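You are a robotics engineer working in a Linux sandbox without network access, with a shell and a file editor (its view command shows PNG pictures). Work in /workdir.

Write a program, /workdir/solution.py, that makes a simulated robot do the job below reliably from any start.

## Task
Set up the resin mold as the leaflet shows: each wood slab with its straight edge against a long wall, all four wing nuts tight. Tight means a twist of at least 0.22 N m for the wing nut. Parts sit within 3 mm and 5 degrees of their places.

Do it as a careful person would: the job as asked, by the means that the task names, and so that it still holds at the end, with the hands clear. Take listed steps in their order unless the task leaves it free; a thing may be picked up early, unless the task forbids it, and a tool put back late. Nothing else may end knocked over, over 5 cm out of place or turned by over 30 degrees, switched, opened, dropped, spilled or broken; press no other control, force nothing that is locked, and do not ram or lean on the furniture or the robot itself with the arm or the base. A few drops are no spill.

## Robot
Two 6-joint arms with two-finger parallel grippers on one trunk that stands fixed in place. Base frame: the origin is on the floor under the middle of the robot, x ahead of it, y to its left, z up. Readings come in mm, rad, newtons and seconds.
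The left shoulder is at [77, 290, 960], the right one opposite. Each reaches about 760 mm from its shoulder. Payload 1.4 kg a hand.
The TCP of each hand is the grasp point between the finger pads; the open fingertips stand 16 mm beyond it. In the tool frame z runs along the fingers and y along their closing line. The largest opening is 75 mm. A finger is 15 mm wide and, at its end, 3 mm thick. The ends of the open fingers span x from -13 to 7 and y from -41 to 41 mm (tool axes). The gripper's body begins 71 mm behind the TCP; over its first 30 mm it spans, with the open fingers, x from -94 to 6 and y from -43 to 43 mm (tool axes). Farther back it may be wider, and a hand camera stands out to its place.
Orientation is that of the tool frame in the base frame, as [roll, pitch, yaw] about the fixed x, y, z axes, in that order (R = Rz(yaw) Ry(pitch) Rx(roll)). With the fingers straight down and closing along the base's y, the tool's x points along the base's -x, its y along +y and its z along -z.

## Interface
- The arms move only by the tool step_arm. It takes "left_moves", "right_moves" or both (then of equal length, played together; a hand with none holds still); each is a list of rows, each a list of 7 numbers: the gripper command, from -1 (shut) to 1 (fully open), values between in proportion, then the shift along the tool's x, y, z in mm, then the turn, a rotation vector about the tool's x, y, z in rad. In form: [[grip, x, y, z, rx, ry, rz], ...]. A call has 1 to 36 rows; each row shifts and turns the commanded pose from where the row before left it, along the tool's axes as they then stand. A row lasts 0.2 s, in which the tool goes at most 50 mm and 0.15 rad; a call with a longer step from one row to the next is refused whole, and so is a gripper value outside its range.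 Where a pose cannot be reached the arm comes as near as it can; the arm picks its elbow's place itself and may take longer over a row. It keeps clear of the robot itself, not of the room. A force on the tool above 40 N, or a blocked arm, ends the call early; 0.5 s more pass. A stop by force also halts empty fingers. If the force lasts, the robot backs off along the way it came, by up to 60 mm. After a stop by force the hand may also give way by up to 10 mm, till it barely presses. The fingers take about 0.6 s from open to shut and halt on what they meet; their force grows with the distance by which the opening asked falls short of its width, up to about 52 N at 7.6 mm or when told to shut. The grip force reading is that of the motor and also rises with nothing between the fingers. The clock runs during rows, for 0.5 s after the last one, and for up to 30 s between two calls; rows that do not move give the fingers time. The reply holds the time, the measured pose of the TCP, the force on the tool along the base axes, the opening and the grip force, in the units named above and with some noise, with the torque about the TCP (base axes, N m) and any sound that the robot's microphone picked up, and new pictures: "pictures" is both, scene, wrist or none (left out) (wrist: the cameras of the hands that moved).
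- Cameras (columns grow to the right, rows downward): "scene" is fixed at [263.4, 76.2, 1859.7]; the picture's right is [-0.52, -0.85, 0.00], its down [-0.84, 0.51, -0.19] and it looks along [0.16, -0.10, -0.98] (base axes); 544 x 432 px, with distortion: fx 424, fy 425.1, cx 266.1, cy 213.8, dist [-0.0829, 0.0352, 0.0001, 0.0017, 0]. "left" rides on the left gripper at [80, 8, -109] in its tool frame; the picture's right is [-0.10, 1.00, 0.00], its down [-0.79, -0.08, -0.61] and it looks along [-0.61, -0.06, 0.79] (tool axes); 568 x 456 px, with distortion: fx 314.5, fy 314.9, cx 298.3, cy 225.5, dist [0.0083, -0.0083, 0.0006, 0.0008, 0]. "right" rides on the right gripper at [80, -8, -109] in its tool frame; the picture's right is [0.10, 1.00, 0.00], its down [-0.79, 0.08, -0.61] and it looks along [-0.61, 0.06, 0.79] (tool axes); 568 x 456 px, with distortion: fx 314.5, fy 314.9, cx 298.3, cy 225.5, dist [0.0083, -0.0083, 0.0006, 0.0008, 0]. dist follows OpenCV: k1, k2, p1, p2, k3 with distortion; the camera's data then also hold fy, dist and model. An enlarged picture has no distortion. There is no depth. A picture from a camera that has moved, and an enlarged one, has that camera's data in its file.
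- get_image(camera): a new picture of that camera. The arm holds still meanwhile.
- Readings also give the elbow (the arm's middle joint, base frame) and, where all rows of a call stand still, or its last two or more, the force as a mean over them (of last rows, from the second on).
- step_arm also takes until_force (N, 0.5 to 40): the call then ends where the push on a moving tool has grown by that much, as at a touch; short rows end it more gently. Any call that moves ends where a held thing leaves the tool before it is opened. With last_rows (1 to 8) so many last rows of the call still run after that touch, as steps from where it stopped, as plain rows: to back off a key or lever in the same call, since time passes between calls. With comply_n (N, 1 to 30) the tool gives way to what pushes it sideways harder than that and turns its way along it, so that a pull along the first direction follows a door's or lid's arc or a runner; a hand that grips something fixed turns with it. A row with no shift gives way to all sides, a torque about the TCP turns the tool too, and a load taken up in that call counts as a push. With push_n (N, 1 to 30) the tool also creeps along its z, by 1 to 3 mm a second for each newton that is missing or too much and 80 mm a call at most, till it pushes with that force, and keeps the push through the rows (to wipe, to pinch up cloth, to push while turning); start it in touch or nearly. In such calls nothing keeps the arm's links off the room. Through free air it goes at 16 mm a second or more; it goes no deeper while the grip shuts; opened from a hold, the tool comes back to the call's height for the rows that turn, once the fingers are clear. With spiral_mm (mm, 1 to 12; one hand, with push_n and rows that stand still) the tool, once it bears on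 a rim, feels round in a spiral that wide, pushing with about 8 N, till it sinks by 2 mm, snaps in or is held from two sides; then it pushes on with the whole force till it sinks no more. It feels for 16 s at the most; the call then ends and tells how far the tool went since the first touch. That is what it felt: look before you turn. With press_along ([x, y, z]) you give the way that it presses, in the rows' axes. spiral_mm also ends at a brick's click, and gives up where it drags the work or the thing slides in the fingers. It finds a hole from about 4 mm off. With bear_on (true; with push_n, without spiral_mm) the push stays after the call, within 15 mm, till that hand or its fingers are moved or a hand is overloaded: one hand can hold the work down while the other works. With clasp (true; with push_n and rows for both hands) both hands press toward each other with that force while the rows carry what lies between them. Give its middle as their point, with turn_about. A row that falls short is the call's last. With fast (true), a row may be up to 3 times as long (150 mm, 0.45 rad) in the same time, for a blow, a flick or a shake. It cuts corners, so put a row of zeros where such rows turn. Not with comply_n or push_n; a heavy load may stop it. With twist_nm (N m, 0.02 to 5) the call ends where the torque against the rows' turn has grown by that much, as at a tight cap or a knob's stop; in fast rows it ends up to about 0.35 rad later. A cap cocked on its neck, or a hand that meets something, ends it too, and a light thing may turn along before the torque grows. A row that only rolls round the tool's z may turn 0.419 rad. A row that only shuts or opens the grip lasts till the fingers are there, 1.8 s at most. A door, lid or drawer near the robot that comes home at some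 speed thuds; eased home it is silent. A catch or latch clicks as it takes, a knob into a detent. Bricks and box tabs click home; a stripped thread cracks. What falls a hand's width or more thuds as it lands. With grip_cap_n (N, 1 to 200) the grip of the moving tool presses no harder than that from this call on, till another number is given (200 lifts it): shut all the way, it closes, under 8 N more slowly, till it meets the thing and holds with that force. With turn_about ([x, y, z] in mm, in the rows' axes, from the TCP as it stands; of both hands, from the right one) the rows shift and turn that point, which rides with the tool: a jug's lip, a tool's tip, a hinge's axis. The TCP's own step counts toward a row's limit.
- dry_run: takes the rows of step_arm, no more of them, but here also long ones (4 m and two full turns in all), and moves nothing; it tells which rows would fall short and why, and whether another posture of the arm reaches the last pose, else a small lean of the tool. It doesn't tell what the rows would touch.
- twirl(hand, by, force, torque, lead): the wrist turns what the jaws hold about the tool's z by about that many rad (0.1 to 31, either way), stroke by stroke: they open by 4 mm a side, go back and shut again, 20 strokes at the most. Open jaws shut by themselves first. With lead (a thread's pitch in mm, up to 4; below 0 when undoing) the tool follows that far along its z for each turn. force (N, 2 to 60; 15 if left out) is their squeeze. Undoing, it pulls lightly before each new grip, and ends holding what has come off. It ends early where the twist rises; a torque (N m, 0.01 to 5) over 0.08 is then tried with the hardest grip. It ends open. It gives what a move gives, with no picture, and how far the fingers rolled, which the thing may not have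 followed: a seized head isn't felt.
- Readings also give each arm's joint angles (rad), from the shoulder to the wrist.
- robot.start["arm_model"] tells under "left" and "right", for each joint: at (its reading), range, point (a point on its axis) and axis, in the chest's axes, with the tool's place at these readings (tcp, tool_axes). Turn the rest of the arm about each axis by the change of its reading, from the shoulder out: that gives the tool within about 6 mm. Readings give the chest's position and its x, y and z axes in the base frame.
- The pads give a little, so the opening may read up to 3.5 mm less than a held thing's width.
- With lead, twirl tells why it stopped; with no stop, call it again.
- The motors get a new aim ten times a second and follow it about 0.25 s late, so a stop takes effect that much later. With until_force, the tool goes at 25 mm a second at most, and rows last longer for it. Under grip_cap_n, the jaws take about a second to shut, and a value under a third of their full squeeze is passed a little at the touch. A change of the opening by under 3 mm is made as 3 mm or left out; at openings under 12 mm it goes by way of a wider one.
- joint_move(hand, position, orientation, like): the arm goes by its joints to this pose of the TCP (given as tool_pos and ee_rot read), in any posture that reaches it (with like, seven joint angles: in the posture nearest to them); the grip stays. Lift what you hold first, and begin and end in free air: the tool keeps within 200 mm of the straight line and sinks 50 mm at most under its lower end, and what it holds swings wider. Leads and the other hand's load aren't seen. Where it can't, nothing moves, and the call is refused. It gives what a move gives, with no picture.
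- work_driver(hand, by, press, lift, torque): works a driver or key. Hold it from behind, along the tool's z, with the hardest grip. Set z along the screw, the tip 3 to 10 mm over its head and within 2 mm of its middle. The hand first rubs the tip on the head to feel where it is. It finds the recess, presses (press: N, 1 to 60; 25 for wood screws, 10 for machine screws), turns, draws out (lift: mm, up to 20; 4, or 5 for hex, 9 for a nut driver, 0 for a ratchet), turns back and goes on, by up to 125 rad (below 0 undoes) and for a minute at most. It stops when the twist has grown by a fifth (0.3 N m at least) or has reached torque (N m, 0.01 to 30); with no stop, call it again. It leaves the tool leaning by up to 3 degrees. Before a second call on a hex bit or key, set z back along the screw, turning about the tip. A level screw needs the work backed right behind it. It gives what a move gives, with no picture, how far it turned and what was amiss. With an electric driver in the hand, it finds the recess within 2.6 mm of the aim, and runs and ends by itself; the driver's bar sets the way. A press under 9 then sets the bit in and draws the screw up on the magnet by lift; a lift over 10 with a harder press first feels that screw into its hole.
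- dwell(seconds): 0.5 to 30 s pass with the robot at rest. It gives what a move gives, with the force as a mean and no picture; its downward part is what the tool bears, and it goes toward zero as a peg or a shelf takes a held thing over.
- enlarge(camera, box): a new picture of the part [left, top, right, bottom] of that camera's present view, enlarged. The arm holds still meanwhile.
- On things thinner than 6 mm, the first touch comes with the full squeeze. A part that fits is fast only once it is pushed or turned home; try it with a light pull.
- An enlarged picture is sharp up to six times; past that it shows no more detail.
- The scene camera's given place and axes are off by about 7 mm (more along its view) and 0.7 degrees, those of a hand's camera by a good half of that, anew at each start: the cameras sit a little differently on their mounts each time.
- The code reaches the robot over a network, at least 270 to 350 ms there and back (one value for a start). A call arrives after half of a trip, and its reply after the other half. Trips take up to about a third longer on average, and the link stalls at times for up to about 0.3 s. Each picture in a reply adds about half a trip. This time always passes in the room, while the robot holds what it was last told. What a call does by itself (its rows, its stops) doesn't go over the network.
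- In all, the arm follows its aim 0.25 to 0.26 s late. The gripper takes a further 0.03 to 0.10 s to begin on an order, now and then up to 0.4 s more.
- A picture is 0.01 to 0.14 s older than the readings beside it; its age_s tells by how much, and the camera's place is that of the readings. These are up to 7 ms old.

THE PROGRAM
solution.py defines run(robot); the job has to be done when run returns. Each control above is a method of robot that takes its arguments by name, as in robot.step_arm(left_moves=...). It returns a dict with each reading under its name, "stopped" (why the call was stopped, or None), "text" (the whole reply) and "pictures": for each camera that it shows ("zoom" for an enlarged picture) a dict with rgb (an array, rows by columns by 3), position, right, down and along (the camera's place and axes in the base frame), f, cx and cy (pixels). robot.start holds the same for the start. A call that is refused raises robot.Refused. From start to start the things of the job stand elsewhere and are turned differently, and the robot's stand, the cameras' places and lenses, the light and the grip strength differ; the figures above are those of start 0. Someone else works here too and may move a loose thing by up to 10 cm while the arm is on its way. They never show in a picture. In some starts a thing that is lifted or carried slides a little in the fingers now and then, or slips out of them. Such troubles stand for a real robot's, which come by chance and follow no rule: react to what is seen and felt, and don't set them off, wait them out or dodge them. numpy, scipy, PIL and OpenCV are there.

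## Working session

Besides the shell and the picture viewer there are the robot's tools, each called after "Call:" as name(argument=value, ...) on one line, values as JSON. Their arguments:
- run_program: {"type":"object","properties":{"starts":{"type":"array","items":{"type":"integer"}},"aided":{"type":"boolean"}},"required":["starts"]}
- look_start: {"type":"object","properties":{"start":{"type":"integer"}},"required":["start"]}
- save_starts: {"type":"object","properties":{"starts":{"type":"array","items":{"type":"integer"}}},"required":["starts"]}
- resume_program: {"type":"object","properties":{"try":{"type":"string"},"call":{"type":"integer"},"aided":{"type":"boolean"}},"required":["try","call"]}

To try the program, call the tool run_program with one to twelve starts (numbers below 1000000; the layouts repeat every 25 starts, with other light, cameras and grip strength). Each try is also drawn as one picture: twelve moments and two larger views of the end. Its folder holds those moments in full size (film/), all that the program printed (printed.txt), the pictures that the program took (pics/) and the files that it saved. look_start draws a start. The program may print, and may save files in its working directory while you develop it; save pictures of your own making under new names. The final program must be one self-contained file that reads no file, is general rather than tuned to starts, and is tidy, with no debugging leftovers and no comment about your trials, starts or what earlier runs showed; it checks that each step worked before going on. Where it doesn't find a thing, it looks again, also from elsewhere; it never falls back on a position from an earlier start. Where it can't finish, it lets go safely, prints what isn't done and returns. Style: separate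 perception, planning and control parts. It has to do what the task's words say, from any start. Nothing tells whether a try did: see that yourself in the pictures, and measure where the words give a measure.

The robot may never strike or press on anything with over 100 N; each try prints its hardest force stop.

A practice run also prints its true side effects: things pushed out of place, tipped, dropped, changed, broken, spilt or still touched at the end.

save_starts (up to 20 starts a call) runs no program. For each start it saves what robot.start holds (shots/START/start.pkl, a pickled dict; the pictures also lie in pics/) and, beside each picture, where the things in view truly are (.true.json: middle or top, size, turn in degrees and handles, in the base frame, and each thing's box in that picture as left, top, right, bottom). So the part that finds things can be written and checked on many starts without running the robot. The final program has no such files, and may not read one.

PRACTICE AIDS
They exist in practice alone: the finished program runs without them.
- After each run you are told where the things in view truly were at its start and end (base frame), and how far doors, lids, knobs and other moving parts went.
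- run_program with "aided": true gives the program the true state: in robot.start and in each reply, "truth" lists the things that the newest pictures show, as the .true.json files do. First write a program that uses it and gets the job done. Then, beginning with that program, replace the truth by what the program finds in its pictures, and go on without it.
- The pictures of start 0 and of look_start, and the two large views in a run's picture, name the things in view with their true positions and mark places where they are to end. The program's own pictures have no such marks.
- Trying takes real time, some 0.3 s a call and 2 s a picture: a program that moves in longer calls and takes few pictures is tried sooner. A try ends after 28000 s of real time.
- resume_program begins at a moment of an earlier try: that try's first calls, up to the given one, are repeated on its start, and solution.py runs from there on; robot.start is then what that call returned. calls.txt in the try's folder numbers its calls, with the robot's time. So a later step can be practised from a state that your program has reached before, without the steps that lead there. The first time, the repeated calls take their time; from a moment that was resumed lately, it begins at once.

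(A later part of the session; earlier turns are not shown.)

View /workdir/view/a.png

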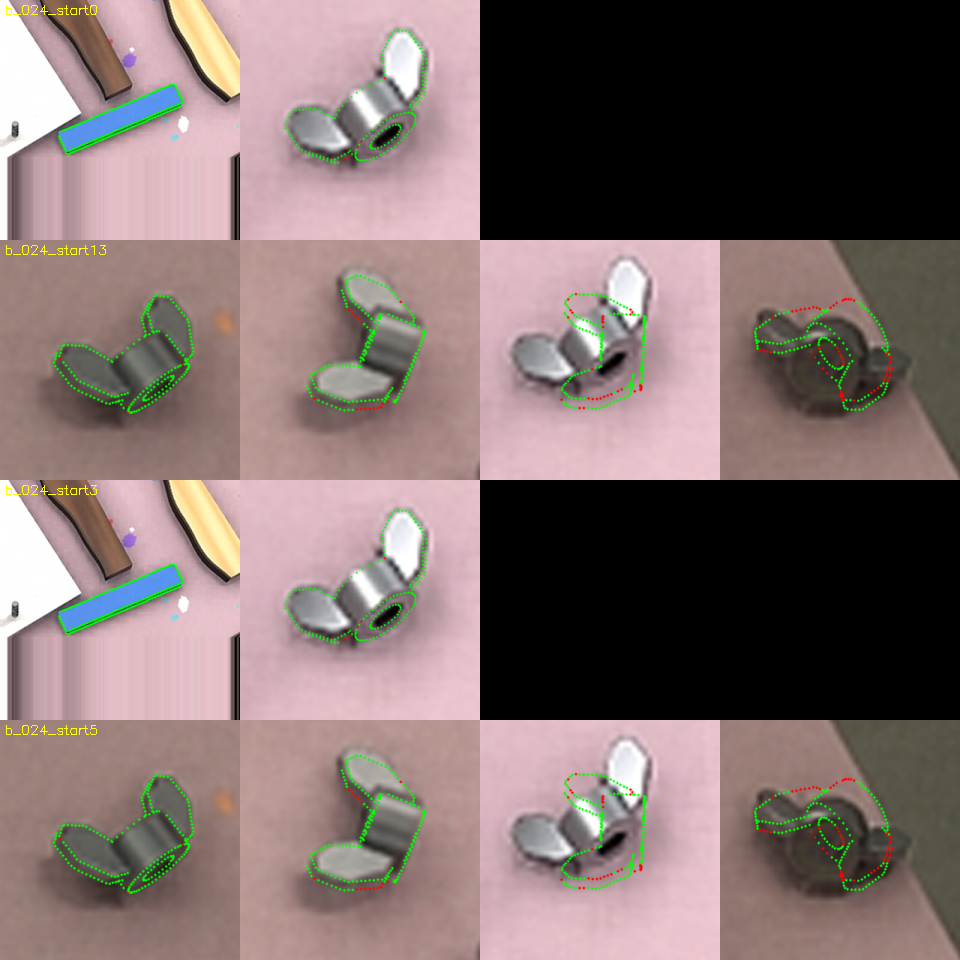

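```bash
cd /workdir && wc -l src/*.py && cat src/a_geometry.py src/b_models.py
```

```text
   176 src/a_geometry.py
   318 src/b_models.py
   135 src/c_belief.py
   353 src/d_vision.py
   307 src/e_world.py
   327 src/f_planning.py
   229 src/g_control.py
   404 src/h_handling.py
   190 src/i_job.py
  2439 total
"""Sets up the resin mold: long walls, short walls, slabs, clamp bars and wing nuts.

Lengths are in mm, angles in rad unless a name says otherwise, poses are 4 x 4 matrices.
The parts of this file: geometry, models, perception, planning, control, the job.
"""
import functools
import itertools

import cv2
import numpy as np
from scipy import ndimage
from scipy.spatial import ConvexHull
from scipy.spatial.transform import Rotation

# ======================================================================================
# Geometry
# ======================================================================================
inv = np.linalg.inv
norm = np.linalg.norm
rad = np.radians
UP = np.array([0.0, 0.0, 1.0])


def cheapest(options):
    """Of options (cost, choice), the cheapest choice whose cost is finite, or None."""
    cost, choice = min(options, key=lambda option: option[0], default=(np.inf, None))
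    return choice if cost < np.inf else None


def rot(vector):
    return cv2.Rodrigues(np.asarray(vector, float))[0]


def rotvec(matrix):
    return Rotation.from_matrix(matrix[:3, :3]).as_rotvec()


def rot_x(angle):
    c, s = np.cos(angle), np.sin(angle)
    return np.array([[1, 0, 0], [0, c, -s], [0, s, c]])


def rot_y(angle):
    c, s = np.cos(angle), np.sin(angle)
    return np.array([[c, 0, s], [0, 1, 0], [-s, 0, c]])


def rot_z(angle):
    c, s = np.cos(angle), np.sin(angle)
    return np.array([[c, -s, 0], [s, c, 0], [0, 0, 1]])


def skew(vector):
    x, y, z = vector
    return np.array([[0, -z, y], [z, 0, -x], [-y, x, 0]])


def pose(rotation=np.eye(3), position=(0, 0, 0)):
    out = np.eye(4)
    out[:3, :3], out[:3, 3] = rotation, position
    return out


def flat(x, y, z, yaw=0.0):
    return pose(rot_z(yaw), (x, y, z))


def yaw_of(frame):
    return np.arctan2(frame[1, 0], frame[0, 0])


def wrap(angle, period=2 * np.pi):
    return (angle + period / 2) % period - period / 2


def apply(frame, points):
    return np.asarray(points, float) @ frame[:3, :3].T + frame[:3, 3]


def shifted(frame, step):
    return pose(frame[:3, :3], frame[:3, 3] + step)


def raised(frame, height):
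    return shifted(frame, UP * height)


def slid(frame, x=0.0, y=0.0, z=0.0):
    """The frame, moved along its own axes."""
    return shifted(frame, frame[:3, :3] @ [x, y, z])


def turned(frame, vector, pivot):
    """The frame, turned by a rotation vector about a point."""
    turn = rot(vector)
    return pose(turn @ frame[:3, :3], turn @ (frame[:3, 3] - pivot) + pivot)


def nudged(frame, twist):
    return pose(rot(twist[3:]) @ frame[:3, :3], frame[:3, 3] + twist[:3])


def difference(frame, origin):
    """The twist that nudges origin to frame."""
    return np.r_[frame[:3, 3] - origin[:3, 3], rotvec(frame[:3, :3] @ origin[:3, :3].T)]


def blend(start, end, share):
    return nudged(start, share * difference(end, start))


def spread(shift, turn_deg):
    """Six standard deviations of a pose, from one or three values for each half."""
    return np.r_[np.ones(3) * shift, rad(np.ones(3) * turn_deg)]


def rectangle(length, width):
    return np.array([[-1, -1], [1, -1], [1, 1], [-1, 1]]) * [length / 2, width / 2]


def circle(x, y, radius, count=12):
    angles = np.arange(count) * 2 * np.pi / count
    return np.c_[x + radius * np.cos(angles), y + radius * np.sin(angles)]


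def at_height(points, z):
    return np.c_[points, np.full(len(points), float(z))]


def prism(outline, low, high):
    return np.vstack([at_height(outline, low), at_height(outline, high)])


def box(xs, ys, zs):
    return np.array(list(itertools.product(xs, ys, zs)), float)


def along_line(corners, step):
    """Points at about even steps along a chain of corners, and the chain's direction at each."""
    points, directions = [], []
    for a, b in zip(corners, corners[1:]):
        a, b = np.asarray(a, float), np.asarray(b, float)
        count = max(1, round(norm(b - a) / step))
        points.extend(a + (b - a) * (i + 0.5) / count for i in range(count))
        directions.extend([(b - a) / norm(b - a)] * count)
    return np.array(points), np.array(directions)


class Solid:
    """The convex hull of some points."""

    def __init__(self, corners):
        self.corners = np.asarray(corners, float)
        planes = np.unique(ConvexHull(self.corners).equations.round(4), axis=0)
        self.normals, self.offsets = planes[:, :3], planes[:, 3]

    def points(self, step):
        """Points at about this step on the edges and across the faces."""
        lines = [np.linspace(*self.corners[pair], int(norm(np.diff(self.corners[pair], axis=0)) / step) + 2)
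                 for pair in map(list, {tuple(sorted(pair)) for face in ConvexHull(self.corners).simplices
                                        for pair in itertools.combinations(face, 2)})]
        return np.unique(np.vstack(lines).round(1), axis=0)

    def distance(self, points):
        """About how far the points are outside; negative inside."""
        return (points @ self.normals.T + self.offsets).max(axis=-1)

    def hides(self, eye, points, margin):
        """Whether the solid, grown by the margin, lies between the eye and each point."""
        start = self.normals @ eye + self.offsets - margin
        rate = (points - eye) @ self.normals.T
        crossing = -start / np.where(np.abs(rate) < 1e-9, 1e-9, rate)
        enter = np.where(rate < 0, crossing, 0).max(axis=1)
        leave = np.where(rate >= 0, crossing, 1).min(axis=1)
        return enter < np.minimum(leave, 1)

# ======================================================================================
# Models of the parts
# ======================================================================================
STUD_X, STUD_Y, STUD_RADIUS, STUD_TOP = 60.0, 81.0, 4.0, 65.0
STUDS = [(sx * STUD_X, sy * STUD_Y) for sy in (-1, 1) for sx in (-1, 1)]
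PLATE_TOP, WALL_HEIGHT = 15.0, 26.0
NOTCH_X, NOTCH_WIDTH, NOTCH_DEPTH = 116.0, 13.2, 5.0
BARK = 2.2
# An edge bounds the top face, bounds the part's hue, has its darker side inside, or none of these.
FACE_EDGE, HUE_EDGE, DARK_EDGE, ANY_EDGE = range(4)


class Shape:
    """A part as the cameras see it: a top face with holes, over a solid body.

    Its x runs along its length and its z up from its underside. A part that lies on its side has a shape
    of its own: kind is then its usual shape, and upright the pose of that shape in this one's axes.
    """

    def __init__(self, name, colour, outline, height, holes=(), footprint=None, period=2 * np.pi,
                 kind=None, upright=np.eye(4)):
        self.name, self.colour, self.height, self.period = name, colour, height, period
        self.kind, self.upright = kind or self, upright
        self.outline, self.holes = np.asarray(outline, float), holes
        self.footprint = self.outline if footprint is None else footprint
        self.length, self.width = np.ptp(self.footprint, axis=0)
        self.extras = self.make_extras()
        self.solids = [Solid(prism(self.footprint, 0, height))] + self.extras
        self.top = max(solid.corners[:, 2].max() for solid in self.solids)
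        self.rim, self.outward = self.make_rim()
        self.face = self.make_face()
        self.sole = at_height(along_line([*self.footprint, self.footprint[0]], 6.0)[0], 0)

    def make_extras(self):
        """The solids that stand out of the body."""
        return []

    def make_rim(self):
        points, directions = along_line([*self.outline, self.outline[0]], 1.5)
        normals = directions[:, ::-1] * [1, -1]
        ring = circle(0, 0, 1, 28)
        for x, y, radius in self.holes:
            points, normals = np.vstack([points, ring * radius + [x, y]]), np.vstack([normals, -ring])
        return at_height(points, self.height), at_height(normals, 0)

    def make_face(self):
        step = max(1.2, np.sqrt(self.length * self.width / 250))
        xs, ys = (np.arange(-size / 2 + step / 2, size / 2, step) for size in (self.length, self.width))
        contour = self.outline.astype(np.float32)
        inside = [(x, y) for x in xs for y in ys
                  if cv2.pointPolygonTest(contour, (x, y), True) > 1.0
                  and all(np.hypot(x - hx, y - hy) > r + 1.0 for hx, hy, r in self.holes)]
        return at_height(inside, self.height)

    def sides(self, x):
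        """Where the two long sides are that pads at this x meet."""
        points = along_line([*self.footprint, self.footprint[0]], 1.0)[0]
        ys = points[np.abs(points[:, 0] - x) < 7, 1]
        return ys.min(), ys.max()

    def edges(self, eye):
        """Points on the edges that show from the eye, with their directions, outward ways and kinds."""
        shown = np.ones(len(self.rim), bool)
        for solid in self.extras:
            shown &= ~solid.hides(eye, self.rim, 0.7)
        return self.rim[shown], np.cross(UP, self.outward[shown]), self.outward[shown], np.full(shown.sum(), FACE_EDGE)


def joined(*edge_sets):
    return tuple(np.concatenate(column) for column in zip(*edge_sets))


def placed(edges, frame):
    points, directions, outward, kinds = edges
    return apply(frame, points), directions @ frame[:3, :3].T, outward @ frame[:3, :3].T, kinds


def unhidden(edges, eye, solids):
    shown = ~np.any([solid.hides(eye, edges[0], -0.3) for solid in solids], axis=0)
    return [column[shown] for column in edges]


def ring_edges(x, radius, kind):
    """A circle in the plane of the underside."""
    outward = at_height(circle(0, 0, 1, round(6 * radius)), 0)
    return radius * outward + [x, 0, 0], np.cross(UP, outward), outward, np.full(len(outward), kind)


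def post_sides(x, y, radius, heights, eye, kind):
    """The two edges of an upright cylinder, seen from the eye."""
    ray = np.array([x, y]) - eye[:2]
    across = np.array([-ray[1], ray[0], 0]) / norm(ray)
    heights = heights if norm(ray) > 5 * radius else heights[:0]
    outward = np.repeat([across, -across], len(heights), axis=0)
    points = np.c_[np.tile([x, y], (len(outward), 1)), np.tile(heights, 2)] + radius * outward
    return points, np.tile(UP, (len(points), 1)), outward, np.full(len(points), kind)


class BaseShape(Shape):
    def make_extras(self):
        return [Solid(prism(circle(x, y, STUD_RADIUS), PLATE_TOP, STUD_TOP)) for x, y in STUDS]

    def edges(self, eye):
        heights = np.arange(PLATE_TOP + 4, STUD_TOP - 2.5, 1.5)
        return joined(super().edges(eye), *(post_sides(x, y, 3.85, heights, eye, DARK_EDGE) for x, y in STUDS))


class BevelledShape(Shape):
    """A block whose top edges are bevelled."""
    BEVEL = 1.0

    def edges(self, eye):
        shoulder = self.rim + self.BEVEL * (self.outward - UP)
        rays = (eye - shoulder) / norm(eye - shoulder, axis=1, keepdims=True)
        side, bevel = ((rays * way).sum(axis=1, keepdims=True) for way in (self.outward, self.outward + UP))
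        outer = np.where(side > 0, shoulder * [1, 1, 0], np.where(bevel > 0, shoulder, self.rim))
        return joined((outer, np.cross(UP, self.outward), self.outward, np.full(len(outer), HUE_EDGE)),
                      [column[side[:, 0] > 0.15] for column in super().edges(eye)])


class NutShape(Shape):
    HUB_RADIUS, WING_THICKNESS = 9.0, 3.0
    WING = np.array([(9, 2), (13.6, 2.9), (18.8, 10.4), (18.8, 17.5), (15.7, 19.7), (10.7, 17), (7.1, 10.2)])

    def make_extras(self):
        half = self.WING_THICKNESS / 2
        return [Solid([(side * x, y, z) for x, z in self.WING for y in (-half, half)]) for side in (-1, 1)]

    def edges(self, eye):
        sets = [post_sides(0, 0, self.HUB_RADIUS, np.arange(1.5, 9, 1.0), eye, ANY_EDGE)]
        profile, directions = along_line(np.insert(self.WING, 1, 0, axis=1), 1.0)
        facets = directions[:, ::-1] * [1, 0, -1]
        for side, face in itertools.product((-1, 1), (-1, 1)):
            mirror = np.array([side, 1, 1])
            points = profile * mirror + [0, face * self.WING_THICKNESS / 2, 0]
            shown = (face * (eye - points)[:, 1] > 0) | (((eye - points) * facets * mirror).sum(axis=1) > 0)
            sets.append((points[shown], directions[shown] * mirror, facets[shown] * mirror,
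                         np.full(shown.sum(), ANY_EDGE)))
        return joined(super().edges(eye), unhidden(joined(*sets), eye, self.solids))


class LyingNutShape(Shape):
    """A nut on its side, its top toward x: rolled about its axis, which dips."""

    def __init__(self, roll, dip):
        upright = pose(rot_y(np.pi / 2 + dip) @ rot_z(np.pi / 2 + roll)) @ flat(0, 0, -10)
        lowest = min(apply(upright, solid.corners)[:, 2].min() for solid in NUT.solids)
        super().__init__(NUT.name, NUT.colour, rectangle(19.7, 36), 3.0, kind=NUT, upright=raised(upright, -lowest))

    def make_extras(self):
        return [Solid(apply(self.upright, solid.corners)) for solid in self.kind.solids]

    def edges(self, eye):
        eye = apply(inv(self.upright), eye)
        edges = joined(self.kind.edges(eye), *(ring_edges(0, radius, ANY_EDGE) for radius in (4.35, 8.7)))
        points, directions, outward, kinds = unhidden(edges, eye, self.kind.solids)
        return placed((points, directions, outward, np.full_like(kinds, ANY_EDGE)), self.upright)


class LyingBarShape(Shape):
    FEET, FOOT_RADIUS, FOOT_HEIGHT = (-52.5, 52.5), 7.5, 8.0

    def make_extras(self):
        return [Solid(apply(self.upright, prism(circle(x, 0, self.FOOT_RADIUS), 0, self.FOOT_HEIGHT))) for x in self.FEET]

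    def edges(self, eye):
        below, sets = apply(inv(self.upright), eye), []
        for x in self.FEET:
            points, directions, outward, kinds = ring_edges(x, self.FOOT_RADIUS - 0.4, DARK_EDGE)
            outermost = (((below - points) * outward).sum(axis=1) > 0) != (below[2] < 0)
            sets.append([column[outermost] for column in (points, directions, outward - UP, kinds)])
            sets.append(post_sides(x, 0, self.FOOT_RADIUS, np.arange(0.5, self.FOOT_HEIGHT, 1), below, DARK_EDGE))
        return joined(super().edges(eye), unhidden(placed(joined(*sets), self.upright), eye, self.solids[:1]))


def on_its_side(shape, width):
    """The arguments that make a shape the lying one of a long part that is so wide."""
    return dict(name=shape.name, colour=shape.colour, height=width, kind=shape,
                upright=pose(rot_x(-np.pi / 2), (0, -WALL_HEIGHT / 2, width / 2)))


def long_wall_outline():
    near, far, inner = NOTCH_X - NOTCH_WIDTH / 2, NOTCH_X + NOTCH_WIDTH / 2, 10.8 - NOTCH_DEPTH
    half = [(131.8, 10.8), (far, 10.8), (far, inner), (near, inner), (near, 10.8)]
    return [(-131.8, -10.8), (131.8, -10.8)] + half + [(-x, y) for x, y in half[::-1]]


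def slab_shape(name, widths):
    """A slab from its widths at even steps; the straight edge is on its -y side."""
    xs, edge = np.linspace(108.2, -108.2, len(widths)), -(max(widths) + BARK) / 2
    wavy = np.c_[xs, edge + np.array(widths[::-1])]
    straight = [(-108.2, edge), (108.2, edge)]
    return Shape(name + " slab", name, np.vstack([straight, wavy]), 18.0,
                 footprint=np.vstack([straight, wavy + [0, BARK]]))


BASE = BaseShape("mold base", "white", rectangle(279.3, 199.3), PLATE_TOP - 0.3, period=np.pi)
LONG_WALL = Shape("long wall", "blue", long_wall_outline(), WALL_HEIGHT,
                  holes=[(-STUD_X, 0, 4.4), (STUD_X, 0, 4.4)])
SHORT_WALL = BevelledShape("short wall", "blue", rectangle(147, 10), WALL_HEIGHT, footprint=rectangle(149, 12),
                           period=np.pi)
WALNUT = slab_shape("walnut", [32.1, 30.9, 30.7, 31.8, 32.7, 33.4, 33.6, 34.1, 34.7, 36.6, 39.8, 43.0,
                               45.4, 46.2, 45.3, 43.3, 41.2, 39.8, 39.0, 38.3, 37.0, 35.4])
MAPLE = slab_shape("maple", [33.0, 36.4, 40.3, 43.0, 44.3, 44.4, 43.5, 42.7, 42.3, 42.2, 41.9, 40.8,
                             38.3, 34.8, 31.6, 29.8, 29.3, 30.4, 32.4, 34.2, 35.3, 35.8])
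BAR = Shape("clamp bar", "metal", rectangle(189.7, 23.6), 17.5,
            holes=[(-STUD_Y, 0, 4.65), (STUD_Y, 0, 4.65)], period=np.pi)
NUT = NutShape("wing nut", "metal", circle(0, 0, 8.4, 32), 10.2, holes=[(0, 0, 4.35)],
               footprint=circle(0, 0, NutShape.HUB_RADIUS, 16), period=np.pi)
LYING = {LONG_WALL: [Shape(outline=rectangle(263.6, 25.6), period=np.pi, **on_its_side(LONG_WALL, 21.8))],
         SHORT_WALL: [BevelledShape(outline=rectangle(147, 24), footprint=rectangle(149, 26), period=np.pi,
                                    **on_its_side(SHORT_WALL, 12.0))],
         BAR: [LyingBarShape(outline=rectangle(189.7, 9.6), **on_its_side(BAR, 23.8))],
         NUT: [LyingNutShape(rad(roll), rad(dip)) for roll, dip in ((22, 0), (-22, 0), (0, 38))]}
LEAFLET_WIDTH, LEAFLET_HEIGHT, LEAFLET_DEPTH, LEAFLET_SLOPE = 420.0, 265.0, 200.0, 0.53
KIT = {BASE: 1, LONG_WALL: 2, SHORT_WALL: 2, MAPLE: 1, WALNUT: 1, BAR: 2, NUT: 4}

# Where the leaflet puts each part, in the base's axes: x to the robot's right, y away from it.
INNER_FACE, SLAB_TOP = STUD_Y - LONG_WALL.width / 2, PLATE_TOP + WALNUT.height
BAR_TOP = SLAB_TOP + BAR.height
NEAR_WALL, FAR_WALL = flat(0, -STUD_Y, PLATE_TOP), flat(0, STUD_Y, PLATE_TOP, np.pi)
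SHORT_WALL_PLACES = [flat(side * NOTCH_X, 0, PLATE_TOP, np.pi / 2) for side in (-1, 1)]
SLAB_PLACES = {WALNUT: flat(0, WALNUT.width / 2 - INNER_FACE, PLATE_TOP),
               MAPLE: flat(0, INNER_FACE - MAPLE.width / 2, PLATE_TOP, np.pi)}
BAR_PLACES = [flat(side * STUD_X, 0, SLAB_TOP, np.pi / 2) for side in (-1, 1)]
NUT_PLACES = [flat(x, y, BAR_TOP) for x, y in STUDS]


# ======================================================================================
# Models of the hand and the arm
# ======================================================================================
SIDE = {"left": 1, "right": -1}
FULL_OPENING, FINGERTIP = 75.0, 16.0
DOWN = np.diag([-1.0, 1.0, -1.0])
UPPER_ARM, FOREARM, WRIST = 264.0, np.array([-60.0, 0.0, 245.0]), 74.0
TOOL = np.array([44.0, 0.0, 166.3])  # from the wrist's centre to the TCP, in the tool's axes
# The joints: azimuth, shoulder, elbow, wrist pitch, wrist tilt, roll.
JOINT_LIMITS = np.array([[-2.5, -1.5, 0.3, -1.536, -1.53, -2.06], [2.5, 2.06, 3.05, 1.536, 1.53, 2.06]])


class FingerShape:
    """The outline of a fingertip, in the tool's axes with the pad at y = 0."""
    colour = "black"
    solids, face = [], None

    def __init__(self, side):
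        self.name, mirror = "finger", [1, side, 1]
        lines = [([(4, 0, 16), (-6, 0, 16), (-9.5, 0, 12)], (0, -1, 0)),
                 ([(6, 0.7, 15.9), (6, 2.0, 15.9)], (1, 0, 1)),
                 ([(6, 2.7, 14.8), (6, 6.3, -4)], (0, 1, 0))]
        self.sets = []
        for corners, outward in lines:
            points, directions = along_line(np.array(corners) * mirror, 0.7)
            self.sets.append((points, directions, np.tile(np.array(outward) * mirror, (len(points), 1)),
                              np.full(len(points), DARK_EDGE)))

    def edges(self, eye):
        return joined(*self.sets)


@functools.cache
def hand_solids(opening):
    """The fingers, the gripper's body and the camera, in the tool's axes."""
    sections = [box((-7, 6), (0, 3), [FINGERTIP]), box((-30, 7), (0, 8), [-9]), box((-58, 8), (0, 19), [-33]),
                box((-100, 9), (0, 28), (-46, -64))]
    solids = [Solid(np.vstack(pair) * [1, side, 1] + [0, side * opening / 2, 0])
              for side in (-1, 1) for pair in zip(sections, sections[1:])]
    return solids + [Solid(box((-94, 9), (-43, 43), (-64, -80))), Solid(box((-76, -12), (-32, 32), (-80, -200)))]


@functools.cache
def hand_points(opening):
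    """Points all over the hand and its camera, in the tool's axes."""
    camera = Solid(box((-10, 10), (-30, 30), (-22, 0)) @ rot_y(-rad(37.6)).T + [80, 0, -109])
    return np.vstack([solid.points(8.0) for solid in [*hand_solids(opening), camera]])


def arm_chain(joints):
    """A point on each joint's axis, the axes and the tool's pose, from the arm's foot."""
    azimuth, shoulder, elbow, pitch, tilt, roll = joints
    swing = rot_z(azimuth)
    upper, fore, hand = (swing @ rot_y(angle) for angle in np.cumsum([shoulder, elbow, pitch]))
    points = np.cumsum([np.zeros(3), swing[:, 0] * 20, upper[:, 2] * UPPER_ARM, fore @ FOREARM, hand[:, 2] * WRIST,
                        np.zeros(3)], axis=0)
    hanging = hand @ rot_y(-np.pi)
    rotation = hanging @ rot_x(tilt) @ rot_z(roll) @ DOWN
    axes = np.array([UP, swing[:, 1], swing[:, 1], swing[:, 1], hanging[:, 0], -rotation[:, 2]])
    return points, axes, pose(rotation, points[-1] + rotation @ TOOL)


def arm_joints(tool):
    """The joints for a pose from the arm's foot, and the distance from the shoulder to the wrist."""
    centre = tool[:3, 3] - tool[:3, :3] @ TOOL
    azimuth = np.arctan2(centre[1], centre[0])
    hand = rot_z(-azimuth) @ tool[:3, :3] @ DOWN
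    pitch = np.arctan2(hand[0, 2], hand[2, 2]) + np.pi
    out, up = np.hypot(*centre[:2]) - 20 - WRIST * np.sin(pitch), centre[2] - WRIST * np.cos(pitch)
    stretch, fore = np.hypot(out, up), norm(FOREARM)
    bend = np.arccos(np.clip((stretch ** 2 - UPPER_ARM ** 2 - fore ** 2) / (2 * UPPER_ARM * fore), -1, 1))
    shoulder = np.arctan2(out, up) - np.arctan2(fore * np.sin(bend), UPPER_ARM + fore * np.cos(bend))
    elbow = bend + np.arctan2(-FOREARM[0], FOREARM[2])
    tilt, roll = np.arcsin(np.clip(-hand[1, 2], -1, 1)), np.arctan2(hand[1, 0], hand[1, 1])
    return np.array([azimuth, shoulder, elbow, pitch - shoulder - elbow, tilt, roll]), stretch


def weight_torques(joints):
    """About what the arm's own weight puts on each joint, in N m."""
    points, axes, tool = arm_chain(joints)
    masses = [(points[1:3].mean(axis=0), 1.0, 1), (points[2:4].mean(axis=0), 0.8, 2), (points[4], 0.4, 3),
              (apply(tool, (-44, 0, -100)), 0.7, 5)]
    torques = np.zeros(6)
    for centre, kilograms, last_joint in masses:
        arms = centre - points[:last_joint + 1]
        torques[:last_joint + 1] += 9.81e-3 * kilograms * (
            arms[:, 0] * axes[:last_joint + 1, 1] - arms[:, 1] * axes[:last_joint + 1, 0])
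    return torques
```

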